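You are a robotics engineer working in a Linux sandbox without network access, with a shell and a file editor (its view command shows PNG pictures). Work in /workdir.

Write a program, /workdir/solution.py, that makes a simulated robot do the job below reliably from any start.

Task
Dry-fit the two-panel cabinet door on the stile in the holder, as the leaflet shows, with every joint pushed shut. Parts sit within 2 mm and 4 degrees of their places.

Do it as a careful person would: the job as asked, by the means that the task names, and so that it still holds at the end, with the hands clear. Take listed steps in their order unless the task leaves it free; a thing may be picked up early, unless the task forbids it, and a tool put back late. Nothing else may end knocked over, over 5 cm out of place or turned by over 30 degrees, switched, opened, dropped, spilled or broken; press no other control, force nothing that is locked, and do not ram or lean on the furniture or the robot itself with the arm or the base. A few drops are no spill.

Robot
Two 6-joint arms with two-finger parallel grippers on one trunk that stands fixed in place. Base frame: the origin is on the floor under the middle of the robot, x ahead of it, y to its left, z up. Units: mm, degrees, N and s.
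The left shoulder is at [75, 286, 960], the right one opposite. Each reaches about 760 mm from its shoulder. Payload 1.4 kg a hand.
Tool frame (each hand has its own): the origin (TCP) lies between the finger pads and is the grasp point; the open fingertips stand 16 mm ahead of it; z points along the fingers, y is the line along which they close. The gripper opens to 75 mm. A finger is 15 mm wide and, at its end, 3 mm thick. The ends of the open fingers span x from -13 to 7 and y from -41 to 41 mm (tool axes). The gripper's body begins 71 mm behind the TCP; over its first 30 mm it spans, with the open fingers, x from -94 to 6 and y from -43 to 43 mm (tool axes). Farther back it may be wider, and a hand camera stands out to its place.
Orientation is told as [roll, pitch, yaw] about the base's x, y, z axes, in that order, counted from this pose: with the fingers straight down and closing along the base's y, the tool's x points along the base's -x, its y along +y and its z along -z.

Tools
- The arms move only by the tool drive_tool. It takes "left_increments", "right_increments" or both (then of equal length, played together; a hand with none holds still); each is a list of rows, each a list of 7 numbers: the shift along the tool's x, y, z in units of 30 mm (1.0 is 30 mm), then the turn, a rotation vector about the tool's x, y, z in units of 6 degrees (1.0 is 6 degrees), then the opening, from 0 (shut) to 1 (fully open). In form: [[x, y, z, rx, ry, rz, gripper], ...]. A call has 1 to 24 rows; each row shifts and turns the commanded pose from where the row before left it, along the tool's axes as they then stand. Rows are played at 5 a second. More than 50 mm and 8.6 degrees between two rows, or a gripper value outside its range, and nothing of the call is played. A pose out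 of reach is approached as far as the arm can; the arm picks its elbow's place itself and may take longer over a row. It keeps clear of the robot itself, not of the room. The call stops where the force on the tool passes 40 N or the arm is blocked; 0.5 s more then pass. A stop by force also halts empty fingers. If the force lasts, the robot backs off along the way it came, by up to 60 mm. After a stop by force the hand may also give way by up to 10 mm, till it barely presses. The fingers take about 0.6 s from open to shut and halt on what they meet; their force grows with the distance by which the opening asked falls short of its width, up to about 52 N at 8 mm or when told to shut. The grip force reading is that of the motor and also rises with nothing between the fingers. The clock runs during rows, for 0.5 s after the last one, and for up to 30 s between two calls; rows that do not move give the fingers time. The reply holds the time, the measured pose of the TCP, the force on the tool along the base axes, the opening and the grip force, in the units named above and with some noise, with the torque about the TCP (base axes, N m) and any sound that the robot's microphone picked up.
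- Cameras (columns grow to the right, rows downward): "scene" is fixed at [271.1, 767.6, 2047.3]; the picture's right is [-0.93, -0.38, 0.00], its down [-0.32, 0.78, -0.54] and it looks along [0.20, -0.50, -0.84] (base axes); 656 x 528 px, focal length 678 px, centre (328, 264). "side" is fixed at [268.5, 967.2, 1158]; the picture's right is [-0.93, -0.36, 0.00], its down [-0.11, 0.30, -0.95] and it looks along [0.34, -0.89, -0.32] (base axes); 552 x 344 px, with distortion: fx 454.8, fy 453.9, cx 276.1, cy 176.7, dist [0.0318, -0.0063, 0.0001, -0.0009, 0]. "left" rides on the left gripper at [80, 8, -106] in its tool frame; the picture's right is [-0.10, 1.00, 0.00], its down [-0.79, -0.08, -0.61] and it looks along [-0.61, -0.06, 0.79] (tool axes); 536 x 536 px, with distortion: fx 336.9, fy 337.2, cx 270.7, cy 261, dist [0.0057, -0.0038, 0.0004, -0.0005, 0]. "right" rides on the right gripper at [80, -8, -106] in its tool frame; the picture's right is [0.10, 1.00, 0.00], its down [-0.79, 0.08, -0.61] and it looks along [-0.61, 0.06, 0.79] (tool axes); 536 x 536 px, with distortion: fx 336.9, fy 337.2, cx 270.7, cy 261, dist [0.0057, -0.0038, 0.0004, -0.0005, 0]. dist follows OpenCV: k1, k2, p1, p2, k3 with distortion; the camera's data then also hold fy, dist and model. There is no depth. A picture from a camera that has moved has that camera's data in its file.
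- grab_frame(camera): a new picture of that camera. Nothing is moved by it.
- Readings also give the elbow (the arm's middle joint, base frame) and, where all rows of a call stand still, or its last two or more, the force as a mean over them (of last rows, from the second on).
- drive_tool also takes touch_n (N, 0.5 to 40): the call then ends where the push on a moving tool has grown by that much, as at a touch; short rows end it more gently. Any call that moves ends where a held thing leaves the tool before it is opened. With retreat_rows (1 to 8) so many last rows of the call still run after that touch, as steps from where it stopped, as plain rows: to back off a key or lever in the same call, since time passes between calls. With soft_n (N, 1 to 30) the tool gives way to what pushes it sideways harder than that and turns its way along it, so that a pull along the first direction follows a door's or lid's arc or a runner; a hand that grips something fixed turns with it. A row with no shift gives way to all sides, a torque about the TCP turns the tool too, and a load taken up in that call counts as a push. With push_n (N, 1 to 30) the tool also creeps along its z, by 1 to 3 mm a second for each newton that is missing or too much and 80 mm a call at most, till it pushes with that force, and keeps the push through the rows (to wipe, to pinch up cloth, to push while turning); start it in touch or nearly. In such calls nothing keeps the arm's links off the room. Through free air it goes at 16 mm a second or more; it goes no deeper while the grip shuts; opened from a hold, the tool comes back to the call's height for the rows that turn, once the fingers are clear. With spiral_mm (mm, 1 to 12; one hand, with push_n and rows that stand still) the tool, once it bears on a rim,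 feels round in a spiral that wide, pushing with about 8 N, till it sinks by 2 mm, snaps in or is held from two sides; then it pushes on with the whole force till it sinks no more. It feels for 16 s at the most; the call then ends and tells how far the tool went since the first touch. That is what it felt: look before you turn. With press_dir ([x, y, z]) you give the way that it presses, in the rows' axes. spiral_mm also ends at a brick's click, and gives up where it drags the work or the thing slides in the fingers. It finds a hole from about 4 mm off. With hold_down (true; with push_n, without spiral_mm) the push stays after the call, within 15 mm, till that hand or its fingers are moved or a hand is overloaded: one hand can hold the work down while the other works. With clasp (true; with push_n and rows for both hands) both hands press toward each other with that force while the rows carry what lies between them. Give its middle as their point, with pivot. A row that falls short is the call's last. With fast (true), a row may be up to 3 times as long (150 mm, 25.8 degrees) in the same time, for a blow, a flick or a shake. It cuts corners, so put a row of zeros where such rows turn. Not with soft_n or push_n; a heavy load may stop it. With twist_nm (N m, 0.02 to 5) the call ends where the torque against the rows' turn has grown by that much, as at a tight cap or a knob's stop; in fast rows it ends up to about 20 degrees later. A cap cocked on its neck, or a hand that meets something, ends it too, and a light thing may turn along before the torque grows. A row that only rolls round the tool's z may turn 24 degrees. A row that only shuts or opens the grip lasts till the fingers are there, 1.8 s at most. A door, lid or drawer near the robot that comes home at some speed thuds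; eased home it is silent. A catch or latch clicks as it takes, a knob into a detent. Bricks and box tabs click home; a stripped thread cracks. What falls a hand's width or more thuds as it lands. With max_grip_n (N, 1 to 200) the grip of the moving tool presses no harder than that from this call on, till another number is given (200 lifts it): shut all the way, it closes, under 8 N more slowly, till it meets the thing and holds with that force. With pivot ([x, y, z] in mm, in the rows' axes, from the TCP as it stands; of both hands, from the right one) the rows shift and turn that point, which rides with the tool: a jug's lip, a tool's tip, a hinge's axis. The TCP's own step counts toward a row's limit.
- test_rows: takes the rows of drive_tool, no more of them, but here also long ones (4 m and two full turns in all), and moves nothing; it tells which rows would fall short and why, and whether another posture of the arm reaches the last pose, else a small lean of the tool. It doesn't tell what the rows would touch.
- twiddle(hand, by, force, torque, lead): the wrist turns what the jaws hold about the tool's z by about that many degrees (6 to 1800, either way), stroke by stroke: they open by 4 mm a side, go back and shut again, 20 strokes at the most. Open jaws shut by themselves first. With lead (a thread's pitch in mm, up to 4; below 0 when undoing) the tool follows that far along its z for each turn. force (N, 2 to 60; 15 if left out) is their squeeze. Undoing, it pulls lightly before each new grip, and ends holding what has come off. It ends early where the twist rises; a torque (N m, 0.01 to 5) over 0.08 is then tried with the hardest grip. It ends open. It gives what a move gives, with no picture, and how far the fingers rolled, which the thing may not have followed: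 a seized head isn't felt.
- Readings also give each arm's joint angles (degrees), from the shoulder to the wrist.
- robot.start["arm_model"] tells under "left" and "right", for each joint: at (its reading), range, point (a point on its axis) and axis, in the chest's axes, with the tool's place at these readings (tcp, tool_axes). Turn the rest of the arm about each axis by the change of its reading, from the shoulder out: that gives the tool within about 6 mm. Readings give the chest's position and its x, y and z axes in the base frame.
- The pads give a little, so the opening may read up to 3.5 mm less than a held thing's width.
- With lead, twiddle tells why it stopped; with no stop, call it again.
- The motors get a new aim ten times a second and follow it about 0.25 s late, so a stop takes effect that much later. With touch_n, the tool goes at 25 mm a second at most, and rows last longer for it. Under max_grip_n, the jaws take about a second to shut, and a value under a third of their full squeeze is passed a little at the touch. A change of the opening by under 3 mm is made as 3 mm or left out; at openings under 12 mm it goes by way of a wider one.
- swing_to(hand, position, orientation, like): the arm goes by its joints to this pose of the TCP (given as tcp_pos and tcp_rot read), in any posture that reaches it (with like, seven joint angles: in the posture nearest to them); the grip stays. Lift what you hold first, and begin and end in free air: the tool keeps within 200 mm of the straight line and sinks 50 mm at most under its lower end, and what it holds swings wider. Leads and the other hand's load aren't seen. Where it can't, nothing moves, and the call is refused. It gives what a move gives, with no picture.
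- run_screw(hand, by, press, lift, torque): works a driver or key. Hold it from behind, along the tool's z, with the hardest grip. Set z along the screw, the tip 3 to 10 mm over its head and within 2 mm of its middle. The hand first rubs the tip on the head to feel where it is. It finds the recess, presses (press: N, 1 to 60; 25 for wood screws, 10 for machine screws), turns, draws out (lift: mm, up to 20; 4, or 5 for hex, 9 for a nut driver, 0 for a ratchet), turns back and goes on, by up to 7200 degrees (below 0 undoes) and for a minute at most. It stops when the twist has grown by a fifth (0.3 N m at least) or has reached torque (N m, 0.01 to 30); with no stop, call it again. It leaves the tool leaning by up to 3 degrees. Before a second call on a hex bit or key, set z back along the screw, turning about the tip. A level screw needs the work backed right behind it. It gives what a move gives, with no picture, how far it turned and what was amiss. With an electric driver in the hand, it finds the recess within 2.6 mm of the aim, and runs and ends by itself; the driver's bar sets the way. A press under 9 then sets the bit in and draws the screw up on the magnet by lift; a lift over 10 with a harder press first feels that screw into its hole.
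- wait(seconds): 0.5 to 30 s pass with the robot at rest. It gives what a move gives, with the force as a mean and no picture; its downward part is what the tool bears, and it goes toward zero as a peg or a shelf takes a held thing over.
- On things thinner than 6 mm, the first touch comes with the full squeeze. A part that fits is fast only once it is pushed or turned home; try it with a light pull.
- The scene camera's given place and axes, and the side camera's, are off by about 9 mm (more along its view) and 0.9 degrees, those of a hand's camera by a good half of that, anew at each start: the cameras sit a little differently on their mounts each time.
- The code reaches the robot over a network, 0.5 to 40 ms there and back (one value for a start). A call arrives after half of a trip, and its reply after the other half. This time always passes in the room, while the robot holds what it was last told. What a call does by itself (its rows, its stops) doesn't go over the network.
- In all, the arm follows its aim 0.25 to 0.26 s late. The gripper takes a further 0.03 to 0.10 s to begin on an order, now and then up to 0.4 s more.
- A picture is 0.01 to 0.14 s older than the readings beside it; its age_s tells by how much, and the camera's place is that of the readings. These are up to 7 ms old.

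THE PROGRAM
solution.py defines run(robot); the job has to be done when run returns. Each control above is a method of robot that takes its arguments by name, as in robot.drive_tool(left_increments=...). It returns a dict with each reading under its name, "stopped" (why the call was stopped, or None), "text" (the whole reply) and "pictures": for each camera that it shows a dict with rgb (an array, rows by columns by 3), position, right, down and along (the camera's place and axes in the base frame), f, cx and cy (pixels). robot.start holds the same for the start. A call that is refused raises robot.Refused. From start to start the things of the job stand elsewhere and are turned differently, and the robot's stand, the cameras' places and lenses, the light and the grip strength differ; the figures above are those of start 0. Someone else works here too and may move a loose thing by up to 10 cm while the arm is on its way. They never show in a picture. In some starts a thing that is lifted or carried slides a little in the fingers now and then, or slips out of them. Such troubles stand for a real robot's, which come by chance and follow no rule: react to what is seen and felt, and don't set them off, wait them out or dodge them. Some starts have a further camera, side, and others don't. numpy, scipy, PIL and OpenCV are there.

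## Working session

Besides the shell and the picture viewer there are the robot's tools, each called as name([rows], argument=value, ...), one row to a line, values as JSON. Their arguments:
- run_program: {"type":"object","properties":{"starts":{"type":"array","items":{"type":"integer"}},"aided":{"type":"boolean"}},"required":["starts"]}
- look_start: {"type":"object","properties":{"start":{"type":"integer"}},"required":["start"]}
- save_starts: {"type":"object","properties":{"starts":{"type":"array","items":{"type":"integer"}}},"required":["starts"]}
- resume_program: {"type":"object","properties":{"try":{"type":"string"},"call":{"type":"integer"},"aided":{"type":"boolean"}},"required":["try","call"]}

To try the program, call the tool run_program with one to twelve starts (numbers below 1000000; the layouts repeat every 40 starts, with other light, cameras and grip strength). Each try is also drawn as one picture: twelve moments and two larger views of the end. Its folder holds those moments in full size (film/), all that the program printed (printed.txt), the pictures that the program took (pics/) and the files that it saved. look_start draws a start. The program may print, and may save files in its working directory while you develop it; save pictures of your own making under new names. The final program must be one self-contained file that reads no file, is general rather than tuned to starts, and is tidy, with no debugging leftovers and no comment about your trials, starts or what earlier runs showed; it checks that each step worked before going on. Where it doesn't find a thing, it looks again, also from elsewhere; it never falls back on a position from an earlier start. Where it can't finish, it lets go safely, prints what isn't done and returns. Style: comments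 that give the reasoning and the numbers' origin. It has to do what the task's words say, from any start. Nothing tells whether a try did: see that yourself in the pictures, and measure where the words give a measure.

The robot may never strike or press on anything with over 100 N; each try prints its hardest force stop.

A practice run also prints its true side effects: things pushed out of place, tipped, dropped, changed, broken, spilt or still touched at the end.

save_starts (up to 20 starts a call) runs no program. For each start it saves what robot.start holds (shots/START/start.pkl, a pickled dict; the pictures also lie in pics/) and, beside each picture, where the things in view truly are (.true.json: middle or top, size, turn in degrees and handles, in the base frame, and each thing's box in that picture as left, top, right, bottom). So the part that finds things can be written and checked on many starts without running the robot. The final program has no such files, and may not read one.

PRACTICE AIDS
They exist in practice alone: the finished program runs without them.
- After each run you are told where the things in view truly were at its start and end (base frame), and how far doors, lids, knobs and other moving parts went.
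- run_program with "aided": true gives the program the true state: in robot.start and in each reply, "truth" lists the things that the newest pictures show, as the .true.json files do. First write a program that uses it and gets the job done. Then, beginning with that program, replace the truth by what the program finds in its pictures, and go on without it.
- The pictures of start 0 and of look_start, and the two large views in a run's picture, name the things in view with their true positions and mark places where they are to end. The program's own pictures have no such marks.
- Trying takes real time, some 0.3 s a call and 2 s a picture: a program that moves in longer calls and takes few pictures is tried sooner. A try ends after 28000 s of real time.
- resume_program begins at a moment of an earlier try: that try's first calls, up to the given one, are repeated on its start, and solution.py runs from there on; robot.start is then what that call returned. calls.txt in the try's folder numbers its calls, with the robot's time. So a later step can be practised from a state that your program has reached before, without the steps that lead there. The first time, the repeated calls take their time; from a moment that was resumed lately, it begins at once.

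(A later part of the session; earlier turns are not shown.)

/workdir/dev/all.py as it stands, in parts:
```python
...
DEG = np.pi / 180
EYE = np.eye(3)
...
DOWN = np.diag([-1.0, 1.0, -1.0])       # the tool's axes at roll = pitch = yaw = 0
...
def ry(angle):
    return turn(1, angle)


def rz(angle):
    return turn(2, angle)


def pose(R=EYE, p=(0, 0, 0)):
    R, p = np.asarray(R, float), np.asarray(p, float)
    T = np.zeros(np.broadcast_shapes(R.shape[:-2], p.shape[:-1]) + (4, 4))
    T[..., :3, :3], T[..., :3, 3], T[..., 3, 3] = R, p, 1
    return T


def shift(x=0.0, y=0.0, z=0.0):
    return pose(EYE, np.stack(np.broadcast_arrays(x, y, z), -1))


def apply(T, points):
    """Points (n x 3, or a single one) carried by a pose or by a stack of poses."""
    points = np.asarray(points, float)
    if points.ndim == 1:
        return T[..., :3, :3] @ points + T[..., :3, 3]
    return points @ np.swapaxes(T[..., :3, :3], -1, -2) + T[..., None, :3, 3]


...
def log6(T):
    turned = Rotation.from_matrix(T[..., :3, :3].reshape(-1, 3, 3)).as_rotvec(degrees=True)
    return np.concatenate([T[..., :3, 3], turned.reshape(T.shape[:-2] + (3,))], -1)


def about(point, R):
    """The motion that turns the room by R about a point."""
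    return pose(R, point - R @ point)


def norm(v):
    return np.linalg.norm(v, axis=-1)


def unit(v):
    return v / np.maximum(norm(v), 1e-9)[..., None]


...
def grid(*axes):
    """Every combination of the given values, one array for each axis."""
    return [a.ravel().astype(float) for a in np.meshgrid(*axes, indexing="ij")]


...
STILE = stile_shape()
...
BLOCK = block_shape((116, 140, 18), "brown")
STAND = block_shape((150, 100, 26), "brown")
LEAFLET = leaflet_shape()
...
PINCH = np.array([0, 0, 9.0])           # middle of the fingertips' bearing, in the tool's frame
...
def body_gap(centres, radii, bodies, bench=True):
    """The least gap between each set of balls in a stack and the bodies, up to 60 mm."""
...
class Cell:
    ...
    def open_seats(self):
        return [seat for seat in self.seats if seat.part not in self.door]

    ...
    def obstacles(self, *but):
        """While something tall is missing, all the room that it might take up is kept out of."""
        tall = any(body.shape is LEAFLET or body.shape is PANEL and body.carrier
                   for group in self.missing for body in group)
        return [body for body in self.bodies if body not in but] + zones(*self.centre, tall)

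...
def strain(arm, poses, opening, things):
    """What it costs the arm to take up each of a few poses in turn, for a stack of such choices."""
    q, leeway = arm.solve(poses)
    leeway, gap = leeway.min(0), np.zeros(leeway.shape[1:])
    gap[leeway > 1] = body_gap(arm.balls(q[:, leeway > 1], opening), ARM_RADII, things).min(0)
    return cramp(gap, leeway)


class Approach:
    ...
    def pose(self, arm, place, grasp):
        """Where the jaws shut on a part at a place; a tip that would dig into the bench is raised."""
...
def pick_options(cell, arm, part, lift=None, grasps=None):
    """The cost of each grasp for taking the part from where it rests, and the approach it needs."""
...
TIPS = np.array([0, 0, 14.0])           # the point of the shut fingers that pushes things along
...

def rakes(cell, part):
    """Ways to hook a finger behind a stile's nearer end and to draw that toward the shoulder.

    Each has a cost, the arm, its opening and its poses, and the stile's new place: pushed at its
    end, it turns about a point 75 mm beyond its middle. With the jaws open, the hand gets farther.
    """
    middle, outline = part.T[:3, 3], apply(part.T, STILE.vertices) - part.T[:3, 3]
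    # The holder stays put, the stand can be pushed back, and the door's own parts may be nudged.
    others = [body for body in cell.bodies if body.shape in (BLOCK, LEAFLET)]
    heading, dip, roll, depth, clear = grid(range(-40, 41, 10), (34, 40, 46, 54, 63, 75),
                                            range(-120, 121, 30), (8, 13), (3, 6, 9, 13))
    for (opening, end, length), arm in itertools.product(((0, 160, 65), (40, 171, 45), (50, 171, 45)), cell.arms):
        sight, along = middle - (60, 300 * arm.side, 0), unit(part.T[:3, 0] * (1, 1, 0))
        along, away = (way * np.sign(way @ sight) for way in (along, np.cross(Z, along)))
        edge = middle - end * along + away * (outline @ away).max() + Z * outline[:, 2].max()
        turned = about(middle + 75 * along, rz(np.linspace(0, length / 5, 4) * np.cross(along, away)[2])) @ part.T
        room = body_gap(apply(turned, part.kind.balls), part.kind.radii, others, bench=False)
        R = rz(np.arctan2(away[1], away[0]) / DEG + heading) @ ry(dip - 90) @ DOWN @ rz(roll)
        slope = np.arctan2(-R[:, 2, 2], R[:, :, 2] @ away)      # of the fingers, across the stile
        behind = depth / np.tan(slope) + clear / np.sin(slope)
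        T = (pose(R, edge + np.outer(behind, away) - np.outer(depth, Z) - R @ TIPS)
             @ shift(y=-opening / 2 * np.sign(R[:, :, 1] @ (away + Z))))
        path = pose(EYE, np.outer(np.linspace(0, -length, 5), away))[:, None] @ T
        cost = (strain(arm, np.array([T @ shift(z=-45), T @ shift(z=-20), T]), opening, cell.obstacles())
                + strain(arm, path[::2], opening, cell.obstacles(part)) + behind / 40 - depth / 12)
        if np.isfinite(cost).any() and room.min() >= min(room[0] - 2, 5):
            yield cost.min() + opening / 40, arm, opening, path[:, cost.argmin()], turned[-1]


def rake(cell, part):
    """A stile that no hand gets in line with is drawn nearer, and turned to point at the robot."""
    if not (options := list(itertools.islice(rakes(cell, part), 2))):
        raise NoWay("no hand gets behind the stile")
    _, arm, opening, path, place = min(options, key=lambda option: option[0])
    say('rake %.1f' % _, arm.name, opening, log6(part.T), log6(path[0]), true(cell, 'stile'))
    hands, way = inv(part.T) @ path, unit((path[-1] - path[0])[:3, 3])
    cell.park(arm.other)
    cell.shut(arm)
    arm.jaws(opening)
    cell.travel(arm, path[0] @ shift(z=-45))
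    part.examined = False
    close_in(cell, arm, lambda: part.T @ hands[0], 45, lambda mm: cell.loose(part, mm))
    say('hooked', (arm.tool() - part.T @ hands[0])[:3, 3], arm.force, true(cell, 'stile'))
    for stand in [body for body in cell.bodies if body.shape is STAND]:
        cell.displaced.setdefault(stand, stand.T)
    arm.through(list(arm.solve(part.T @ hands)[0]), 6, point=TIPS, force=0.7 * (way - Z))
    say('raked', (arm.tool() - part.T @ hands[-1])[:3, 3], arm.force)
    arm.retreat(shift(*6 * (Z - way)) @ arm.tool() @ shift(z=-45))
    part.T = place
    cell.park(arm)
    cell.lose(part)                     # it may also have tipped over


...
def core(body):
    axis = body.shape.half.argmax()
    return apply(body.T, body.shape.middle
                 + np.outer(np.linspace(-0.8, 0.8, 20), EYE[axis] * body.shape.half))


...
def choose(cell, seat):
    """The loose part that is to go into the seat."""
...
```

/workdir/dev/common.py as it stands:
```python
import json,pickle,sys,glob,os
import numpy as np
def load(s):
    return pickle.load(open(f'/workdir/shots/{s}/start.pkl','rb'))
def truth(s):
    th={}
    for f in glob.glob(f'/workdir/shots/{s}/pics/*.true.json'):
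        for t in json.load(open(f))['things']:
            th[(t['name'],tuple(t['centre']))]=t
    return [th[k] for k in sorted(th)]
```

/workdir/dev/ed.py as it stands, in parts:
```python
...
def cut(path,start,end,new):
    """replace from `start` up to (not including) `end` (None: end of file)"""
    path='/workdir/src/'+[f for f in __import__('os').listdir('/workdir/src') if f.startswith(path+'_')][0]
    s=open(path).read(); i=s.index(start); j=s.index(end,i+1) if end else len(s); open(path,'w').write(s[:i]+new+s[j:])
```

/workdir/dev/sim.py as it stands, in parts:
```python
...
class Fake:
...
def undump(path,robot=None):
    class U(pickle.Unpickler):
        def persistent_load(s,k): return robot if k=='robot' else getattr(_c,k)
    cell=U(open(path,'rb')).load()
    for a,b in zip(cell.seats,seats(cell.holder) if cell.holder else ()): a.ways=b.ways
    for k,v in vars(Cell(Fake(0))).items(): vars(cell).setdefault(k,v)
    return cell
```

```bash
cd /workdir; cat src/h_plan.py; cat src/f_parts.py
```

```text
# ---------------------------------------------------------------------------
# Planning: which hand grips a part how, and whether it has to change hands on its way
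# ---------------------------------------------------------------------------

HANDOVER = 1.0                          # costs are counted in hand-overs


def cramp(gap, leeway, fine=False):
    """What it costs to work close to things, or close to the arm's limits."""
    return np.where((gap > 0.5) & (leeway > 1), 0.7 * np.clip(1 - gap / 8, 0, 1)
                    + (1.8 if fine else 0.6) * np.clip(1 - leeway / 35, 0, 1) ** 2, np.inf)


def strain(arm, poses, opening, things):
    """What it costs the arm to take up each of a few poses in turn, for a stack of such choices."""
    q, leeway = arm.solve(poses)
    leeway, gap = leeway.min(0), np.zeros(leeway.shape[1:])
    gap[leeway > 1] = body_gap(arm.balls(q[:, leeway > 1], opening), ARM_RADII, things).min(0)
    return cramp(gap, leeway)


class Approach:
    """How a hand comes to a part, with the jaws `spare` mm wider than that.

    Where it does not reach otherwise it leans toward the robot, or is turned about the vertical
    by a `slant`; the part is then brought into line by being gripped and lifted.
    """

    def __init__(self, lean=0, slant=0, spare=20):
        self.lean, self.slant, self.spare = lean, slant, spare
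        self.cost = (lean / 25) ** 2 + abs(slant) / 8 + (slant / 20) ** 2 + max(20 - spare, 0) / 10

    def opening(self, width):
        return np.minimum(width + self.spare, OPEN)

    def pose(self, arm, place, grasp):
        """Where the jaws shut on a part at a place; a tip that would dig into the bench is raised."""
        T = place @ grasp.T
        across = unit(T[..., :3, 1] * (1, 1, 0))
        outward = np.sign((across * (T[..., :3, 3] - (60, 300 * arm.side, 0))).sum(-1, keepdims=True))
        T = tipped(tipped(T, np.cross(across * outward, Z), self.lean), Z, self.slant)
        lowest = tip_height(T) - np.abs(T[..., 2, 1]) * (self.opening(grasp.width) / 2 + 3.2)
        return shift(z=np.maximum(TABLE + 1.5 - lowest, 0) * bool(self.lean)) @ T


def tip_height(T):
    """Of the lower corner of a fingertip, midway between the jaws."""
    return apply(T, np.array([(-6, 0, 16), (5, 0, 16)]))[..., 2].min(-1)


IN_LINE = [Approach()]
LEANING = [Approach(lean, 0, 20 + lean / 2) for lean in (10, 20, 30, 40, 47)]
SKEWED = [Approach(lean, slant, spare + abs(slant) / 2) for lean, spare in ((7, 10), (13, 11), (13, 16), (30, 35))
          for slant in (0, -8, 8, -16, 16, -25, 25)]


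def pick_options(cell, arm, part, lift=None, grasps=None):
    """The cost of each grasp for taking the part from where it rests, and the approach it needs."""
    grasps, top = grasps or part.kind.grasps, apply(part.T, part.shape.vertices)[:, 2].max()
    best, approaches = np.full(len(grasps.T), np.inf), np.full(len(grasps.T), None)
    others = LEANING if part.jammed or part in cell.door else (LEANING + SKEWED) * (part.kind is STILE_KIND)
    lift = lift or max(part.kind.lift, part.jammed)
    binding = bool(part.jammed) * np.abs(apply(grasps.T, PINCH)[:, 0]) / 40     # if drawn out by a corner
    for approach in IN_LINE + others:
        if approach.cost > best.min() + 2:
            continue
        T = approach.pose(arm, part.T, grasps)
        q, leeway = arm.solve(np.array([T, T @ shift(z=-grasps.approach / 2),
                                        T @ shift(z=-grasps.approach), shift(z=lift) @ T]))
        leeway, cost = leeway.min(0), grasps.cost + approach.cost + binding
        overlap = top - tip_height(T) - np.abs(T[:, 2, 1]) * grasps.width / 2       # of the upper pad
        i = np.flatnonzero((leeway > 1) & (cost < best) & (overlap > 4))
        balls = arm.balls(q[:3, i], approach.opening(grasps.width[i]))
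        cost = cost[i] + cramp(body_gap(balls, ARM_RADII, cell.obstacles()).min(0), leeway[i])
        approaches[i[cost < best[i]]] = approach
        best[i] = np.minimum(best[i], cost)
    return best, approaches


def pick_cost(cell, part):
    return min(pick_options(cell, arm, part)[0].min() for arm in cell.arms)


class Fitting:
    """One way to put a part into its seat: turned by a flip, and leaning to the robot or from it."""

    def __init__(self, seat, flip, lean, hold):
        self.seat, self.flip, self.lean, self.hold = seat, flip, abs(lean), hold
        self.toward = X if lean < 0 else -X     # where it leans
        self.tilt = max(self.lean, seat.wedge)  # as it arrives

    def tool(self, grasp, height, tilt, beyond=0.0):
        """The tool's pose with the part above its seat, tilted about its foot.

        The foot is the edge that is then lowest; it is `beyond` mm off its side of the seat.
        """
        seat, half = self.seat, self.seat.kind.shape.half
        # Deep in its seat, the part takes the rails along.
        T = seat.upright if seat.rails and height < seat.entry - 8 else seat.T
        axis, up = T[:3, 0] * np.sign(T[1, 0]) * self.toward[0], upward(T)[:3, 2]
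        away = np.cross(up, axis)
        T = pose(EYE, up * height + away * beyond) @ T
        return tipped(T @ self.flip @ grasp, axis, tilt, T[:3, 3] - up * half[2] - away * half[1])


def seat_options(cell, arm, part, seat, grasps):
    """The cost of each grasp for fitting the part, and the way that it would be fitted."""
    best, ways = np.full(len(grasps.T), np.inf), np.full(len(grasps.T), None)
    things = cell.obstacles(part)
    # Let go with a finger under its middle, a stile on its tenons tips, and one end jumps off.
    seesaw = (len(seat.joints) > 1) * (grasps.width > 30) * ramp(np.abs(apply(grasps.T, PINCH)[:, 0]), 58, 40)
    # Held by the very fingertips, it twists in the jaws as soon as it touches its seat.
    bite = apply(grasps.T, 16 * Z)[:, 1] * np.sign(grasps.T[:, 1, 2])
    shallow = (part.shape is STILE) * (grasps.width > 30) * 1.5 * ramp(bite, 0, -4)
    for (lean, hold, extra), flip in itertools.product(seat.ways, part.kind.flips):
        way = Fitting(seat, flip, lean, hold)
        cost = grasps.cost + extra + seesaw + shallow
        i = np.flatnonzero(cost < best)
        G = grasps.T[i]
        last = way.tool(G, hold, way.lean)
        back = grasps.back[i] * (part.shape is not PANEL)       # a panel drops out of the way
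        q, leeway = arm.solve(np.array([last, last @ shift(z=-back), way.tool(G, seat.entry - 2, way.lean),
                                        way.tool(G, seat.entry + 10, way.tilt)]))
        leeway = leeway.min(0) - 3
        i, q, leeway = i[leeway > 1], q[:, leeway > 1], leeway[leeway > 1]
        gap = body_gap(arm.balls(q, grasps.width[i] + 6), ARM_RADII, things).min(0)
        cost = cost[i] + cramp(gap, leeway, True) + bool(seat.joints) * arm.give(q[0]) / 25
        ways[i[cost < best[i]]] = way
        best[i] = np.minimum(best[i], cost)
    return best, ways


class Meetings:
    """Random poses of a part in the air over the bench, where both hands may reach it."""

    def __init__(self, cell, part):
        self.cell, self.part, count = cell, part, 700
        x = max(cell.holder.T[0, 3] - 150, 390)
        self.T = pose(Rotation.random(count, random_state=cell.rng).as_matrix(),
                      cell.rng.uniform((x - 30, -70, 860), (x + 40, 70, 1080), (count, 3)))

    def reached(self, arm, grasps):
        return arm.solve(self.T @ grasps.T[:, None])[1] > 20

    def costs(self, giver, given, taken):
        """For every pair of a grasp of the giver and one of the other hand."""
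        chances = self.reached(giver, given) @ self.reached(giver.other, taken).T.astype(float)
        cost = np.full(chances.shape, np.inf)
        holding = hand_centres(given.T, given.width + 6)
        taking = hand_centres(taken.T, taken.width + 14)
        for i, row in enumerate(chances):
            j = np.flatnonzero(row > 1)
            gap = ball_gap(holding[i], HAND_BALLS[:, 3], taking[j], HAND_BALLS[:, 3])
            cost[i, j] = np.where(gap > 4, HANDOVER + 1 / row[j] + np.clip(1 - gap / 16, 0, 1),
                                  np.inf)
        return cost

    def best(self, giver, given, taken):
        """The part's pose at which one pair of grasps has the most room, or None."""
        taker, kind, things = giver.other, self.part.kind, self.cell.obstacles(self.part)
        (a, a_leeway), (b, b_leeway) = (
            arm.solve(self.T @ G.T @ shift(z=np.linspace(0, -G.approach, 3))[:, None])
            for arm, G in ((giver, given), (taker, taken)))
        leeway = np.minimum(a_leeway, b_leeway).min(0)
        i = np.flatnonzero(leeway > 8)
        a, b = giver.balls(a[:, i], given.width + 8), taker.balls(b[:, i], taken.width + 14)
        part, arms = apply(self.T[i], kind.balls), slice(len(HAND_BALLS), None)
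        room = np.minimum.reduce([
            body_gap(a, ARM_RADII, things).min(0), body_gap(b, ARM_RADII, things).min(0),
            body_gap(part, kind.radii, things),
            *(ball_gap(p[0][:, arms], ARM_RADII[arms], q[0], ARM_RADII) for p, q in ((a, b), (b, a))),
            *(ball_gap(p[0][:, arms], ARM_RADII[arms], part, kind.radii) for p in (a, b))])
        hands = np.minimum(ball_gap(a[0], ARM_RADII, b, ARM_RADII),
                           ball_gap(a, ARM_RADII, b[0], ARM_RADII)).min(0)
        cost = self.T[i, 2, 3] / 200 - np.minimum(room, 45) / 30 - np.minimum(leeway[i], 50) / 50
        cost[(room < 18) | (hands < 2)] = np.inf
        return self.T[i[cost.argmin()]] if np.isfinite(cost).any() else None


def cheapest(cost, count):
    index = np.argsort(cost)[:count]
    return index[np.isfinite(cost[index])]


class Plan:
    """The cheapest chain of grasps from where a part is into its seat; only its start is kept.

    `arm` has the part by `grasp`, or takes it so after an `approach`. It then fits it in the `way`
    given, or else passes it on at the pose `meeting` to the other hand's grasp `taken`.
    """

    def __init__(self, cell, part, seat):
        self.part, grasps, self.cost = part, part.kind.grasps[:], np.inf
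        # What has failed is not just repeated: each setback makes the choice more random.
        grasps.cost = grasps.cost + cell.rng.uniform(0, 0.2 * min(cell.setbacks, 6), len(grasps.cost))
        self.way = self.meeting = None
        ends = {arm: seat_options(cell, arm, part, seat, grasps) for arm in cell.arms}
        holder = cell.hand_with(part)
        if holder:
            held = Grasps(holder.grasp[None], np.array([holder.width]),
                          np.array([0.5 * max(holder.failures - 1, 0)]), part.kind.way_out(holder.grasp[None]))
            starts = {holder: (held, np.zeros(1), [None])}
        else:
            starts = {arm: (grasps, *pick_options(cell, arm, part)) for arm in cell.arms}
        for arm, (first, cost, approaches) in starts.items():
            end, ways = seat_options(cell, arm, part, seat, first) if holder else ends[arm]
            i = np.argmin(cost + end)
            if cost[i] + end[i] < self.cost:
                self.cost, self.way = cost[i] + end[i], ways[i]
                self.arm, self.grasp, self.approach = arm, first[i], approaches[i]
        meetings = Meetings(cell, part)
        for twice, (arm, (first, cost, approaches)) in itertools.product((0, 1), starts.items()):
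            end = ends[arm if twice else arm.other][0]
            if cost.min() + end.min() + (1 + twice) * HANDOVER >= self.cost:
                continue
            i, k = cheapest(cost, 12 if twice else 36), cheapest(end, 16 if twice else 48)
            if twice:
                j = np.arange(len(grasps.T))
                back = meetings.costs(arm, grasps[k], grasps).T + end[k]
            else:
                j, back = k, end[k, None]
            there = cost[i, None] + meetings.costs(arm, first[i], grasps[j]) + grasps.cost[j]
            for _ in range(25):
                total = there + back.min(1)
                a, b = np.unravel_index(total.argmin(), total.shape)
                c = back[b].argmin()
                if total[a, b] >= self.cost:
                    break
                if twice and meetings.best(arm.other, grasps[j[b]], grasps[k[c]]) is None:
                    back[b, c] = np.inf
                elif (meeting := meetings.best(arm, first[i[a]], grasps[j[b]])) is None:
                    there[a, b] = np.inf
                else:
                    self.cost, self.way, self.meeting = total[a, b], None, meeting
                    self.arm, self.grasp, self.approach = arm, first[i[a]], approaches[i[a]]
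                    self.taken = grasps[j[b]]


# ---------------------------------------------------------------------------
# The parts: how they can be gripped, and where they go
# ---------------------------------------------------------------------------

HALF_TURNS = [pose(R) for R in (EYE, rz(180), rx(180), ry(180))]
TWIST = HALF_TURNS[3]                   # takes the groove of a stile or end rail to its other side


def grips(closing, points, approaches, beyond, cost=0.0):
    """Tool poses that close along a part's axis, with the tips `beyond` mm past a point."""
    return [(pose(np.column_stack([np.cross(y, z), y, z]), p + (beyond - 16) * z), closing, cost)
            for p in np.array(points, float) for z in approaches
            for y in (EYE[closing], -EYE[closing])]


def fan(middle, axis, angles):
    return turn(axis, np.array(angles)) @ middle


class Kind:
    """`flips` leave the part the same; the grasps are given once and repeated for every flip."""

    def __init__(self, shape, weight, flips, grasps, lift=32):
        self.shape, self.weight, self.flips = shape, weight, np.array(flips)
        self.lift, self.lopsided = lift, len(flips) < 4
        radius = shape.half[1]
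        x, z = grid(*[np.linspace(radius - h, h - radius, int(np.ceil(h / 9)) + 1)
                      for h in shape.half[::2]])
        self.balls, self.radii = np.column_stack([x, 0 * x, z]), np.full(len(x), radius)
        rows = {tuple((flip @ T).round(1).ravel() + 0.0): (flip @ T, 2 * shape.half[axis], cost)
                for flip in HALF_TURNS for T, axis, cost in grasps}
        T, width, cost = map(np.array, zip(*rows.values()))
        palm = hand_centres(T, width)[:, ~FINGER_BALLS]
        free = box_gaps(palm, HAND_BALLS[~FINGER_BALLS, 3], np.eye(4), shape.half).min(1) > 5
        self.grasps = Grasps(T[free], width[free], cost[free], self.way_out(T[free]))

    def way_out(self, grasps):
        """How far a hand has to draw back from a grasp till even shut fingers are 12 mm clear."""
        steps = np.arange(24, 130, 6)
        fingers = hand_centres(grasps[..., None, :, :] @ shift(z=-steps), 0)[..., FINGER_BALLS, :]
        gaps = box_gaps(fingers, HAND_BALLS[FINGER_BALLS, 3], np.eye(4), self.shape.half).min(-1)
        return steps[(gaps > 12).argmax(-1)]

    def flip_between(self, a, b, within):
        """The flip that turns pose a into pose b, to within so many degrees, or None."""
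        return next((flip for flip in self.flips if norm(log6(inv(a @ flip) @ b)[3:]) < within), None)


class Grasps:
    def __init__(self, T, width, cost, back):
        self.T, self.width, self.cost, self.back = T, width, cost, back
        self.approach = np.maximum(back, 42)    # from this far back the part is looked at

    def __getitem__(self, index):
        return Grasps(self.T[index], self.width[index], self.cost[index], self.back[index])


def rail_grasps():
    """Across the width the fingers cross the grooves; along them they could slip in."""
    return (grips(0, [(0, 0, z) for z in (0, 22, 44)], fan(Y, 0, range(-60, 61, 15)), 5)
            + grips(1, [(0, 0, z) for z in (0, 25, 50)], fan(-Z, 1, range(0, 151, 30)), 3, 0.1))


def stile_grasps(*places):
    angles = range(-60, 61, 15)
    return [grasp for x in places for grasp in grips(1, [(x, 0, 8)], fan(-Z, 1, angles), 2, x / 150)
            + (grips(2, [(x, 0, 0)], fan(Y, 2, angles), 5, x / 150) if x else [])]


# Weights are those of pine, beech and plywood of these sizes.
TENON_KIND = Kind(TENON, 0.04, HALF_TURNS,
                  grips(0, [(0, 0, 10.5)], fan(-Z, 0, (0, 20, 35, 45, 52, 60, 70, 80, 90)), 6.5)
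                  + grips(0, [(0, 0, 10.5)], fan(-Z, 0, (60, 75, 90, 105, 120)), 1.0, 1.0)
                  + grips(1, [(0, 0, 10.5)], fan(-Z, 1, (0, 25, 50, 75)), 4.5, 0.2))
NARROW_KIND = Kind(NARROW_RAIL, 0.5, HALF_TURNS[::2], rail_grasps())
WIDE_KIND = Kind(WIDE_RAIL, 0.6, HALF_TURNS, rail_grasps())
STILE_KIND = Kind(STILE, 1.5, HALF_TURNS[:2], stile_grasps(0, 32, 60), 45)
PANEL_KIND = Kind(PANEL, 0.6, HALF_TURNS,
                  grips(1, [(x, 0, 60) for x in (0, 24, 48)], fan(-Z, 1, range(-60, 61, 20)), 3)
                  + grips(1, [(x, 0, z) for x in (48.5, 25) for z in (0, 30, 58)],
                          fan(-X, 1, (-60, -40, -20, -8, 0, 8, 20, 40, 60)), 3), 40)


class Part(Body):
    shape = property(lambda self: self.kind.shape)      # a closer look may change a rail's kind

    def __init__(self, name, kind, T=np.eye(4), carrier=None):
        self.name, self.kind, self.T, self.carrier, self.examined = name, kind, T, carrier, False
        self.home = carrier and (carrier, inv(carrier.T) @ T)       # its place in its tray


def kit():
    """All that is to be found on the bench, in groups that move as one."""
    def tray(name, shape, part, kind, places):
        body = Body(name, shape, shift(z=TABLE + shape.half[2]))
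        return [body] + [Part(part, kind, shift(x, y, TABLE + z), body) for x, y, z in places]

    return [[Body("leaflet", LEAFLET, shift(z=TABLE))],
            tray("stand", STAND, "panel", PANEL_KIND, [(0, -28, 78), (0, 28, 78)]),
            tray("block", BLOCK, "tenon", TENON_KIND, zip(*grid((-32.5, 32.5), (-50, 0, 50), [25]))),
            *([Part(name, kind)] for name, kind in [("stile", STILE_KIND), ("rail", NARROW_KIND)] * 2
              + [("rail", WIDE_KIND)])]


def upward(T):
    """The pose, turned over about its x axis if need be so that its z axis points up."""
    return T if T[2, 2] > 0 else T @ HALF_TURNS[2]


class Seat:
    """A part's place on its base. It goes in straight down, and meets its mates `entry` mm above.

    Each of its `ways` is an angle by which the part may lean toward the robot (where the arm
    does not reach otherwise), a height at which the hand lets go, and the cost of that. `joints`
    are the places along it where it is a push fit, and `pushes` the forces that the grip passes
    on. A part for a long, blunt slot comes in tilted by `wedge` degrees, one edge first. The seat
    sways with its `rails`, which can lean by 7 degrees and swivel by 4 on their tenons.
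    """

    def __init__(self, name, kind, base, offset, entry, ways, joints=(), pushes=(), wedge=0,
                 rails=()):
        self.name, self.kind, self.base, self.offset = name, kind, base, offset
        self.entry, self.ways, self.joints = entry, ways, joints
        self.pushes, self.wedge, self.rails = pushes, wedge, rails
        self.part = None

    @property
    def upright(self):
        return (self.base.part if isinstance(self.base, Seat) else self.base).T @ self.offset

    @property
    def T(self):
        if not self.rails:
            return self.upright
        ideal, actual, weights = [], [], np.tile((5, 5, 1), len(self.rails))
        for rail in self.rails:
            groove = 19 * np.sign((inv(rail.offset) @ self.offset)[0, 3]) * (self.kind is PANEL_KIND)
            points = np.array([(-6, 0, 65), (6, 0, 65), (0, 0, -65)]) + groove * X
            ideal += [*apply(rail.upright, points)]
            actual += [*apply(rail.part.T, points) - rail.gaps(rail.part.T) * Z]
        a, b = (np.average(points, 0, weights) for points in (ideal, actual))
        R = Rotation.align_vectors(actual - b, ideal - a, weights)[0].as_matrix()
        return pose(R, b - R @ a) @ self.upright

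    def flip(self, part):
        """How a part that is at least started into this seat is turned in it, or else None."""
        misses, play = self.misses(part.T), (9 if self.wedge else 4, 4)
        # Of several joints, one may still be perched on its tenon.
        height = min(misses[:, 2].max(), misses[:, 2].mean() + 3 if len(self.joints) > 1 else np.inf)
        if part.kind is self.kind and not part.jammed and (np.abs(misses[:, :2]) < play).all() and (
                -4 < height < self.entry - 1):
            return self.kind.flip_between(self.T, part.T, 12)

    def snap(self, T):
        """The pose nearest to T that the seat allows: only height and a little tilt are free."""
        place, half = self.T, self.kind.shape.half
        if self.gaps(T).max() < 0.5:
            return place
        # The play is about half a millimetre at the mouth; a long part tilts by its joints' gaps.
        off = log6(inv(place) @ T)
        loose = 0.6 / max(self.entry - abs(off[2]), 8) / DEG
        tilt = np.clip(off[3:5], -loose, loose)
        tilt[1] = off[4] if half[0] > 50 else tilt[1]
        foot = Z * (8 - half[2]) * np.sign(place[2, 2])
        return place @ shift(z=off[2]) @ about(foot, rx(tilt[0]) @ ry(tilt[1]))

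    def gaps(self, T):
        """How far each joint stands open; of a loose fit, how far each end stands proud."""
        ends = self.kind.shape.half[0] * np.array([-1, 1])
        return np.interp(self.joints or ends, ends, self.misses(T)[:, 2])

    def misses(self, T):
        """How far each end of the lower edge of a part at T is off: along, across and up."""
        half = self.kind.shape.half
        off = inv(upward(self.T)) @ T
        ends = np.array([(s * half[0], 0, -half[2]) for s in (-1, 1)])
        return apply(off, ends * np.sign(np.diag(off)[:3])) - ends


def seats(holder):
    """The leaflet's six steps. A tenon goes in by half its length; the grooves are 8.6 mm deep."""
    def tenons(name, z, rails):
        return [Seat(f"{name} {place} tenon", TENON_KIND, stile, shift(x, 0, z), 19.5,
                     [(0, 0, 0), (0, 6, 0.8)], [0], (14, 22), rails=rails[i:i + 1])
                for i, (place, x) in enumerate(places)]

    places = list(zip(("left", "middle", "right"), MORTISES))
    # The slot's 0.8 mm of play take a stile that leans by less than 16 degrees; else it topples.
    stile = Seat("lower stile", STILE_KIND, holder, np.eye(4), 30, pushes=(4, 4, 5), wedge=8,
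                 ways=[(0, 0, 0)] + [(sign * lean, hold, 0.3 + (lean / 10) ** 2) for sign in (1, -1)
                                     for lean, hold in ((4, 21), (8, 23), (11, 24))])
    rails = [Seat(f"{place} rail", NARROW_KIND if x else WIDE_KIND, stile,
                  pose(rz(180 * (x > 0)), (x, 0, 87.5)), 19.5, [(0, 0, 0)], [0], (16, 26, 34))
             for place, x in places]
    # Once in its grooves a panel slides on by its own weight. A leaning one would bind in them, so
    # where the arm reaches no other way, it is only set into their mouth and stood up from there.
    ways = ([(0, hold, hold / 150) for hold in (20, 50, 80, 100)]
            + [(lean, 133, 1 + lean / 100 + (lean / 16) ** 3) for lean in (0, 3, 6, 10, 14, 18, 23, 28)])
    panels = [Seat(f"{place} panel", PANEL_KIND, stile, shift(x, 0, 86), 138.6, ways, rails=rails[i:i + 2])
              for i, (place, x) in enumerate(zip(("left", "right"), BAYS))]
    # The panel farther to the side goes first, as the hand's camera then hangs into the other bay.
    panels.sort(key=lambda seat: -abs(apply(holder.T, seat.offset[:3, 3])[1]))
    top = Seat("upper stile", STILE_KIND, stile, pose(rx(180), (0, 0, 175)), 19.5,
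               [(0, 0, 0), (0, 9, 0.2), (0, 14, 0.5), (0, 17, 0.9)], MORTISES, (16,), rails=rails)
    return [stile, *tenons("lower", 22.5, []), *rails, *panels, *tenons("upper", 152.5, rails), top]
```

```bash
cd /workdir; for d in runs/054_start* runs/053_start*; do n=$(grep -c "\] rake " $d/trace.txt); [ $n -gt 0 ] && { echo $d; grep "\] rake \|=====.*stile\|\] plan.*" $d/trace.txt | grep -A1 "rake \|stile" | cut -c1-260 | head -30; }; done; ls runs/054_start1014/*.pkl | head -60; cat dev/t64.py; cat dev/sim.py
```

```text
runs/054_start1014
[67] ===== lower stile
[69] plan 1.6 left [-32.  11.   0.  90.  -0.  -0.] {'lean': 0, 'slant': 0, 'spare': 20, 'cost': 0.0} (np.float64(-4.0), 21)
--
[1214] ===== upper stile
[1220] rake 2.3 right 40 [ 799.4 -204.5  762.8    0.4   -0.2 -104.5] [ 759.4 -377.1  771.4   84.2   92.7   20.3] []
[1239] rake 0.5 right 0 [ 776.  -201.6  762.7    0.1   -0.4 -111.5] [ 738.6 -358.9  786.5  111.2   75.7   35.3] []
[1256] rake 0.1 right 0 [ 745.  -191.3  763.1    0.    -0.3 -121.5] [ 679.2 -346.   788.    25.6  135.    18.3] []
[1355] ===== upper stile
[1448] ===== upper stile
runs/054_start1025
[56] ===== lower stile
[60] rake 0.3 left 0 [673.5 192.6 750.8 -67.7  71.  -71.7] [720.  350.5 763.5 103.6  98.6  39.9] []
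[77] rake 0.1 left 0 [669.6 193.4 750.5 -72.7  63.3 -63.7] [683.9 356.8 764.4 100.  114.5  37.2] []
[94] rake -0.1 left 0 [679.5 197.2 750.6 -76.6  55.8 -55.9] [ 663.5  360.1  765.5 -126.7   92.2  -22.1] []
[109] rake -0.1 left 0 [700.1 211.  750.4 -82.9  40.  -40.1] [ 627.4  359.3  761.6 -135.9   97.6  -12.9] []
[127] plan 5.3 left [-65.5  -9.5  -0.   29.6 110.4 110.4] {'lean': 13, 'slant': 0, 'spare': 11.0, 'cost': 1.1704} None
--
[931] ===== upper stile
[937] plan 2.7 right [60. 11. -0. 90.  0.  0.] {'lean': 0, 'slant': 0, 'spare': 20, 'cost': 0.0} (np.float64(-0.0), 17)
--
[982] ===== upper stile
runs/054_start1014/scene.pkl
runs/054_start1014/setback0362.pkl
runs/054_start1014/setback0521.pkl
runs/054_start1014/setback0559.pkl
runs/054_start1014/setback0631.pkl
runs/054_start1014/setback0670.pkl
runs/054_start1014/setback0977.pkl
runs/054_start1014/setback1351.pkl
runs/054_start1014/setback1444.pkl
runs/054_start1014/setback1535.pkl
runs/054_start1014/state0067.pkl
runs/054_start1014/state0157.pkl
runs/054_start1014/state0228.pkl
runs/054_start1014/state0274.pkl
runs/054_start1014/state0353.pkl
runs/054_start1014/state0365.pkl
runs/054_start1014/state0401.pkl
runs/054_start1014/state0455.pkl
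runs/054_start1014/state0528.pkl
runs/054_start1014/state0566.pkl
runs/054_start1014/state0638.pkl
runs/054_start1014/state0677.pkl
runs/054_start1014/state0733.pkl
runs/054_start1014/state0839.pkl
runs/054_start1014/state0983.pkl
runs/054_start1014/state1046.pkl
runs/054_start1014/state1105.pkl
runs/054_start1014/state1168.pkl
runs/054_start1014/state1214.pkl
runs/054_start1014/state1355.pkl
runs/054_start1014/state1448.pkl
from sim import *
import core
core.say=lambda *a: None
cell=undump('/workdir/runs/054_start1014/state1214.pkl',Fake(0))
part=[b for b in cell.bodies if b.shape is STILE and b not in cell.door][0]
stand=[b for b in cell.bodies if b.shape is STAND][0]
for b in cell.bodies:
    if b.shape in (BLOCK,STAND): print(b.name,log6(b.T).round(),b.shape.half)
for a in cell.arms: a.local=np.eye(4)
P=np.array([[799.4,-204.5,-104.5],[776,-201.6,-111.5],[745,-191.3,-121.5],[720,-178,-131.5]])
def cost():
    c,ap=pick_options(cell,cell.right,part); i=c.argmin()
    return '%.1f'%c[i]+(' x%d l%d s%d sp%d'%(apply(part.kind.grasps.T[i],PINCH)[0],ap[i].lean,ap[i].slant,ap[i].spare) if ap[i] else ' '*15)
L=list(core.LEANING)
for s in np.arange(.5,2.6,.2):
    p=[np.interp(s,range(4),c) for c in P.T]
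    part.T=pose(rz(p[2]),(*p[:2],763))
    out=[cost()]
    core.LEANING+= [Approach(l,sl,l/2+5+abs(sl)/2) for l in (30,40,47) for sl in (0,-10,10)]; out.append(cost()); del core.LEANING[len(L):]
    cell.bodies.remove(stand); out.append(cost()); cell.bodies.append(stand)
    print(np.round(p),'room %.0f'%body_gap(apply(part.T,part.kind.balls),part.kind.radii,[stand],bench=False),out)
stand.T=pose(rz(-126),(621,-231,753))
for tilt in (25,35,45):
    part.T=pose(rz(-126)@rx(tilt),(734,-186,764)); print(tilt,part.T[:3,2].round(2),cost())
from core import *
HOLD=pickle.load(open('/workdir/dev/holders.pkl','rb'))
class Fake:
    def __init__(s,n): s.start=load(n)
def world(cell,tr,h):
    """bodies from the truth"""
    cell.holder=Body('holder',HOLDER,pose(rz(-90),(h[0],h[1],774.5))); W=dict(stile=[],rail=[],tenon=[],panel=[])
    for t in tr:
        n=t['name']; c=np.array(t['centre'],float); R=rz(t['yaw'])
        if n=='door stile':
            if t['tilt']>45: R=R@rx(90 if np.sin(np.radians(t['yaw']))<0 else -90)
            else: c[2]+=.5
            W['stile'].append(Part('stile',STILE_KIND,pose(R,c)))
        elif 'rail' in n: W['rail'].append(Part(n,NARROW_KIND if 'narrow' in n else WIDE_KIND,pose(R@rx(90),c)))
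        elif n=='beech tenon': W['tenon'].append(Part('tenon',TENON_KIND,pose(R,c)))
        elif n=='door panel': W['panel'].append(Part('panel',PANEL_KIND,pose(R,c)))
        elif n=='tenon block': W['block']=Body('block',BLOCK,pose(R,c))
    if len(W['panel'])==2: W['stand']=Body('stand',STAND,pose(W['panel'][0].T[:3,:3],np.r_[(W['panel'][0].T+W['panel'][1].T)[:2,3]/2,753]))
    cell.bodies=[cell.holder]+W['stile']+W['rail']+W['tenon']+W['panel']+[W[k] for k in('block','stand') if k in W]
    for p in W['tenon']: p.carrier=W.get('block')
    for p in W['panel']: p.carrier=W.get('stand')
    return W

def leaflet(cell,c,yaw):
    sh=Shape().solid(np.array([(x,y,z) for x in(-210,210) for y,z in((-97,-133),(97,-133),(0,133))],float)).done()
    sh.boxes=[(np.array([0,0,z]),np.array([210,97*(133-z+22)/266,22])) for z in np.linspace(-111,111,6)]
    cell.bodies.append(Body('leaflet',sh,pose(rz(yaw),c)))

import core as _c
_named={id(v):k for k,v in vars(_c).items() if isinstance(v,(Shape,Kind))}
def dump(cell,path):
    class P(pickle.Pickler):
        def persistent_id(s,o): return 'robot' if o is cell.robot else _named.get(id(o))
    with open(path,'wb') as f: P(f).dump(cell)
def undump(path,robot=None):
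    class U(pickle.Unpickler):
        def persistent_load(s,k): return robot if k=='robot' else getattr(_c,k)
    cell=U(open(path,'rb')).load()
    for a,b in zip(cell.seats,seats(cell.holder) if cell.holder else ()): a.ways=b.ways
    for k,v in vars(Cell(Fake(0))).items(): vars(cell).setdefault(k,v)
    return cell
```

```bash
cd /workdir; cat dev/stub.py; cat dev/build.py; cat rs; cat dev/ed.py
```

```text
import os; os.environ['OMP_NUM_THREADS']='1'
import sys; sys.path.insert(0,'/workdir/dev')
import hook
hook.LIMIT[0]=9
def run(robot): hook.go(robot)
"""src/*.py -> one file without the development statements"""
import ast,glob,sys,re
src=open('/workdir/src/0_header.txt').read()+''.join(open(f).read() for f in sorted(glob.glob('/workdir/src/[a-z]_*.py')))
DEV={'say','show','log_lag'}
def isdev(n):
    if isinstance(n,ast.Expr) and isinstance(n.value,ast.Call) and getattr(n.value.func,'id','') in DEV: return True
    return isinstance(n,ast.If) and not n.orelse and all(isdev(b) for b in n.body)
lines=src.split('\n'); drop=set()
for n in ast.walk(ast.parse(src)):
    if isinstance(n,ast.stmt) and isdev(n): drop|=set(range(n.lineno-1,n.end_lineno))
drop|={i for i,l in enumerate(lines) if l.rstrip().endswith('# dev')}
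out='\n'.join(l for i,l in enumerate(lines) if i not in drop).replace('except NoWay as e:','except NoWay:')
tree=ast.parse(out)
# names that are used but never defined, and defined but never used
import builtins
used={n.id for n in ast.walk(tree) if isinstance(n,ast.Name) and isinstance(n.ctx,ast.Load)}|{n.attr for n in ast.walk(tree) if isinstance(n,ast.Attribute) and isinstance(n.ctx,ast.Load)}
names={n.id for n in ast.walk(tree) if isinstance(n,ast.Name) and isinstance(n.ctx,ast.Load)}
defined={n.id for n in ast.walk(tree) if isinstance(n,ast.Name) and not isinstance(n.ctx,ast.Load)}|{n.name for n in ast.walk(tree) if isinstance(n,(ast.FunctionDef,ast.ClassDef))}|{n.arg for n in ast.walk(tree) if isinstance(n,ast.arg)}|{(a.asname or a.name).split('.')[0] for n in ast.walk(tree) if isinstance(n,(ast.Import,ast.ImportFrom)) for a in n.names}|{n.name for n in ast.walk(tree) if isinstance(n,ast.ExceptHandler)}
print('undefined',names-defined-set(dir(builtins))); print('unused',defined-used-{'run','_',None,'__init__','__getitem__'})
for f in ast.walk(tree):
    if isinstance(f,ast.FunctionDef):
        st={n.id for n in ast.walk(f) if isinstance(n,ast.Name) and not isinstance(n.ctx,ast.Load)}|{a.arg for a in f.args.args}; ld={n.id for n in ast.walk(f) if isinstance(n,ast.Name) and isinstance(n.ctx,ast.Load)}
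        if st-ld-{'_','self'}: print('  unused in',f.name,st-ld-{'_','self'})
long=[i+1 for i,l in enumerate(out.split('\n')) if len(l)>105]; print(len(out.split('\n')),'lines; long:',len(long))
open(sys.argv[1] if len(sys.argv)>1 else '/workdir/solution.py','w').write(out)
#!/bin/bash
# rs RUN STATEFILE ONLY [SETBACKS] : a stub that resumes
printf 'import os; os.environ["OMP_NUM_THREADS"]="1"\nimport sys\nsys.path.insert(0,"/workdir/dev")\nimport hook\nhook.LIMIT[0]=%s\ndef run(robot): hook.resume(robot,"/workdir/runs/%s/%s.pkl",only=%s)\n' ${4:-2} $1 $2 ${3:-99} > /workdir/solution.py
def sub(path,a,b,n=1):
    path='/workdir/src/'+[f for f in __import__('os').listdir('/workdir/src') if f.startswith(path+'_')][0]
    s=open(path).read(); assert a in s,(path,a); open(path,'w').write(s.replace(a,b) if n==0 else s.replace(a,b,n))
def cut(path,start,end,new):
    """replace from `start` up to (not including) `end` (None: end of file)"""
    path='/workdir/src/'+[f for f in __import__('os').listdir('/workdir/src') if f.startswith(path+'_')][0]
    s=open(path).read(); i=s.index(start); j=s.index(end,i+1) if end else len(s); open(path,'w').write(s[:i]+new+s[j:])
```

```bash
cd /workdir; for f in runs/*/trace.txt; do n=$(grep -c "\] rake " $f); [ $n -gt 0 ] && echo -n "$(basename $(dirname $f)):$n "; done; echo; ./trc 1025 | sed -n '/===== lower stile/,/===== lower left/p' | cut -c1-200 | head -70; ls runs/054_start1025/*.pkl | head -3
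```

```text
050_start185:3 050_start225:4 054_start1014:3 054_start1025:4 
[56] ===== lower stile
[58] still rail 0.66 8.0
[60] look L026 ['left'] False sup 0.00/0 cam 0.0/0.0 0.1s
[60] ev 118 margin 19.2 [22.5 10. 65.]
[60] examine rail left share 0.92/227 like 1.00 [526.2 527.5 750.8 73.2 -63.8 -65.3]
[60] show L027
[60] groove rail 1 40 [89.2 105.9 61.8 50.3 42.4] 0.43
[60] show L028
[60] rake 0.3 left 0 [673.5 192.6 750.8 -67.7 71. -71.7] [720. 350.5 763.5 103.6 98.6 39.9] []
[65] look L029 ['left'] True sup 0.95/92 | stile 0.97/80 [0.3 0.7 0.1 0.2 -0. 0.4] cam 1.2/0.1 0.7s
[68] look L030 ['left'] True sup 0.89/74 | stile 0.89/74 [-0.2 -0.1 0. 0. 0. 0.1] cam 0.5/0.0 0.5s
[69] hooked [0.4 0.1 1.9] [-3.2 -0.1 0.6] []
[70] raked [7.3 1.3 8.4] [3.1 -0.7 0.2]
[74] still rail 0.65 7.0
[74] find stile 0.95 [670.4 193.1 751.3 72.8 -63.5 -63.3]
[77] look L031 ['left'] True sup 0.92/252 cam 0.9/0.1 0.0s
[77] ev 119 margin 68.3 [180. 10. 22.5]
[77] examine stile left share 0.97/208 like 0.97 [669.6 193.4 750.5 -72.7 63.3 -63.7]
[77] show L032
[77] groove stile -1 22 [101. 86.6 105.1 97.3 87.6] 0.93
[77] show L033
[77] rake 0.1 left 0 [669.6 193.4 750.5 -72.7 63.3 -63.7] [683.9 356.8 764.4 100. 114.5 37.2] []
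[81] look L034 ['left'] True sup 0.92/127 | stile 0.97/80 [0.8 1.3 0.2 0.3 0. 0.6] cam 1.6/0.1 0.7s
[85] look L035 ['left'] True sup 0.94/101 | stile 0.97/76 [-0. -0.1 0.1 0.1 0. 0.1] cam 0.5/0.0 0.6s
[86] hooked [0.4 0.1 0.9] [-4. 0.2 1.2] []
[87] raked [7.8 2.6 9.9] [2.6 0.8 1.2]
[91] still rail 0.66 7.0
[91] find stile 0.95 [680.1 197.9 750.6 76.6 -56.3 -56.2]
[94] look L036 ['left'] True sup 0.89/240 cam 0.6/0.1 0.0s
[94] ev 128 margin 73.4 [180. 10. 22.5]
[94] examine stile left share 0.99/217 like 1.00 [679.5 197.2 750.6 -76.6 55.8 -55.9]
[94] show L037
[94] groove stile -1 22 [130. 111.3 129.6 125.3 119.] 0.99
[94] show L038
[94] rake -0.1 left 0 [679.5 197.2 750.6 -76.6 55.8 -55.9] [663.5 360.1 765.5 -126.7 92.2 -22.1] []
[98] look L039 ['left'] True sup 0.99/81 | stile 0.99/81 [-0.6 3.2 0.1 0.1 0. 0.1] cam 0.8/0.1 0.9s
[100] look L040 ['left'] True sup 0.99/60 | stile 0.99/60 [0.2 0.1 -0.1 -0. -0.1 0.] cam 0.9/0.1 0.6s
[101] hooked [0.6 0.5 1.6] [-2.5 -0.6 0.7] []
[102] raked [12.7 7.3 9.9] [2.9 1.8 -0.1]
[106] still rail 0.66 7.0
[106] find stile 0.74 [698.6 212.4 750.2 83.2 -40.5 -40.5]
[109] look L041 ['left'] True sup 0.88/227 cam 0.9/0.2 0.1s
[109] ev 116 margin 23.3 [180. 10. 22.5]
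[109] examine stile left share 0.96/208 like 0.86 [700.1 211. 750.4 -82.9 40. -40.1]
[109] show L042
[109] groove stile -1 20 [135.2 115.8 137.1 136.5 129.2] 1.03
[109] show L043
[109] rake -0.1 left 0 [700.1 211. 750.4 -82.9 40. -40.1] [627.4 359.3 761.6 -135.9 97.6 -12.9] []
[113] look L044 ['left'] True sup 0.97/75 | stile 0.97/75 [-2.2 3.4 0.1 0.1 0.1 -0.1] cam 1.2/0.1 0.8s
[117] look L045 ['left'] True sup 1.00/36 | stile 1.00/36 [-0.1 0.4 0. -0. 0. 0.] cam 0.2/0.0 0.7s
[119] hooked [1. 0.4 -0.3] [2.4 0.4 -1.4] []
[120] raked [14.7 16. 11.3] [2.7 2.8 1.7]
[124] still rail 0.40 1.0
[124] still rail 0.64 6.0
[124] find stile 0.63 [715. 231. 750.4 87.2 -25.8 -25.8]
[127] look L046 ['left'] True sup 0.85/208 cam 0.6/0.2 0.1s
[127] ev 114 margin 26.4 [180. 10. 22.5]
[127] examine stile left share 0.98/196 like 0.91 [713.9 229.9 750.8 -87. 25.8 -26.3]
[127] show L047
[127] groove stile -1 22 [125.1 107.9 126.8 124. 118.1] 1.01
[127] show L048
[127] plan 5.3 left [-65.5 -9.5 -0. 29.6 110.4 110.4] {'lean': 13, 'slant': 0, 'spare': 11.0, 'cost': 1.1704} None
[130] look L049 ['left'] True sup 0.88/288 | stile 1.00/111 [-0.6 2. 0.1 0.2 0.2 0.4] cam 1.4/0.1 0.8s
[133] look L050 ['left'] True sup 0.88/246 | stile 1.00/108 [0.1 -0.1 0.1 0. 0.1 -0.] cam 1.2/0.2 0.8s
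[136] clamped 45.2 [-4.8 0. -5.8 0. -0.4 0.]
[138] look L051 ['left'] True sup 0.89/208 | stile 0.94/95 [-0.4 -0.2 -0.4 0.5 -0.3 0.6] cam 0.6/0.1 0.7s
[138] lifted True [712.2 233.2 791.] [0.8 -0.6 -0.] [0.5 0.8 0.2] []
[138] plan 3.0 left [-64.3 -16.5 0.1 28.9 109.7 110.4] None None
[143] look L052 ['right'] True sup 0.88/240 | stile 0.79/56 [0.4 0.2 -2.3 -5.8 -0.2 0.1] cam 1.7/0.3 0.8s
[146] look L053 ['right'] True sup 0.90/247 | stile 0.82/42 [0.3 -0.3 0.5 -0.3 0.1 -0.1] cam 0.6/0.1 0.7s
runs/054_start1025/scene.pkl
runs/054_start1025/setback0558.pkl
runs/054_start1025/state0056.pkl
```

```bash
cd /workdir; PYTHONPATH=dev python3 - <<'E'
from ed import *
cut('i','def rakes(cell, part):','def rake(cell, part):','''def rakes(cell, part):
    """Ways to hook a finger behind a stile's nearer end and to draw that toward the shoulder.

    Each has a cost, the arm, its opening and its poses, and the stile's new place: pushed at its
    end, it turns about a point 75 mm beyond its middle. With the jaws open, the hand gets farther.
    """
    middle, outline = part.T[:3, 3], apply(part.T, STILE.vertices) - part.T[:3, 3]
    # The holder stays put, and the door's own parts may be nudged. At first a finger's room is left
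    # beside the other things, on which the stile might also topple.
    others = [body for body in cell.bodies if body.shape in (BLOCK, LEAFLET, STAND)]
    margin = max(24 - 8 * cell.setbacks, 0)
    heading, dip, roll, depth, clear = grid(range(-40, 41, 10), (34, 40, 46, 54, 63, 75),
                                            range(-120, 121, 30), (8, 13), (3, 6, 9, 13))
    for (opening, end, longest), arm in itertools.product(
            ((0, 160, 65), (40, 171, 45), (50, 171, 45)), cell.arms):
        sight, along = middle - (60, 300 * arm.side, 0), unit(part.T[:3, 0] * (1, 1, 0))
        along, away = (way * np.sign(way @ sight) for way in (along, np.cross(Z, along)))
        edge = middle - end * along + away * (outline @ away).max() + Z * outline[:, 2].max()
        lengths = np.arange(0, longest + 1, 5)
        turned = about(middle + 75 * along, rz(lengths / 5 * np.cross(along, away)[2])) @ part.T
        room = body_gap(apply(turned, part.kind.balls), part.kind.radii, others, bench=False)
        last = np.cumprod(room >= min(room[0] - 2, margin)).sum() - 1
        R = rz(np.arctan2(away[1], away[0]) / DEG + heading) @ ry(dip - 90) @ DOWN @ rz(roll)
        slope = np.arctan2(-R[:, 2, 2], R[:, :, 2] @ away)      # of the fingers, across the stile
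        behind = depth / np.tan(slope) + clear / np.sin(slope)
        T = (pose(R, edge + np.outer(behind, away) - np.outer(depth, Z) - R @ TIPS)
             @ shift(y=-opening / 2 * np.sign(R[:, :, 1] @ (away + Z))))
        path = pose(EYE, np.outer(np.linspace(0, -lengths[last], 5), away))[:, None] @ T
        cost = (strain(arm, np.array([T @ shift(z=-45), T @ shift(z=-20), T]), opening, cell.obstacles())
                + strain(arm, path[::2], opening, cell.obstacles(part)) + behind / 40 - depth / 12)
        if np.isfinite(cost).any() and lengths[last] >= 15:
            yield cost.min() + opening / 40, arm, opening, path[:, cost.argmin()], turned[last]


''')
E
cat > dev/t65.py <<'E'
from sim import *
import core,glob
core.say=lambda *a: None
def cost(cell,part):
    o=[]
    for a in cell.arms:
        c,ap=pick_options(cell,a,part); i=c.argmin()
        o.append('%.1f'%c[i]+(' x%d l%d s%d sp%d'%(apply(part.kind.grasps.T[i],PINCH)[0],ap[i].lean,ap[i].slant,ap[i].spare) if ap[i] else ''))
    return o
for path,ps in (('054_start1014/state1214',[[799.4,-204.5,-104.5],[776,-201.6,-111.5],[745,-191.3,-121.5]]),('054_start1025/state0056',[None])):
    cell=undump('/workdir/runs/%s.pkl'%path,Fake(0)); cell.setbacks=0
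    for a in cell.arms: a.local=np.eye(4)
    part=choose(cell,cell.open_seats()[0])
    oth=[b for b in cell.bodies if b.shape in (BLOCK,STAND,LEAFLET)]
    for p in ps:
        if p: part.T=pose(rz(p[2]),(*p[:2],763))
        T0=part.T
        for k in range(3):
            print(path,log6(part.T).round(),'room',[int(body_gap(apply(part.T,part.kind.balls),part.kind.radii,[b],bench=False)) for b in oth],cost(cell,part))
            o=list(itertools.islice(rakes(cell,part),2))
            if not o: print('   none'); break
            c,arm,op,pth,place=min(o,key=lambda x:x[0]); print('   rake %.1f'%c,arm.name,op,norm((pth[-1]-pth[0])[:3,3]).round())
            part.T=place
        print()
E
cd dev && python3 t65.py
```

```text
054_start1014/state1214 [ 799. -204.  763.   -0.   -0. -105.] room [60, 60, 60] ['inf', 'inf']
   rake 2.3 right 40 45.0
054_start1014/state1214 [ 788. -201.  763.   -0.   -0. -114.] room [60, 60, 49] ['inf', '3.5 x63 l40 s0 sp40']
   rake 0.6 right 0 45.0
054_start1014/state1214 [ 778. -195.  763.   -0.   -0. -122.] room [60, 60, 27] ['inf', '2.7 x63 l30 s0 sp35']
   none

054_start1014/state1214 [ 776. -202.  763.   -0.   -0. -112.] room [60, 60, 40] ['inf', '3.7 x63 l40 s0 sp40']
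   rake 0.5 right 0 40.0
054_start1014/state1214 [ 767. -197.  763.   -0.   -0. -120.] room [60, 60, 25] ['inf', 'inf']
   none

054_start1014/state1214 [ 745. -191.  763.   -0.   -0. -122.] room [60, 60, 0] ['inf', 'inf']
   none

054_start1025/state0056 [673. 193. 751. -68.  71. -72.] room [60, 60, 60] ['inf', 'inf']
   rake 0.3 left 0 65.0
054_start1025/state0056 [657. 192. 751. -74.  61. -62.] room [60, 60, 60] ['inf', 'inf']
   rake -0.1 left 0 65.0
054_start1025/state0056 [640. 187. 751. -78.  52. -52.] room [60, 60, 60] ['inf', 'inf']
   rake 1.5 left 40 45.0
```

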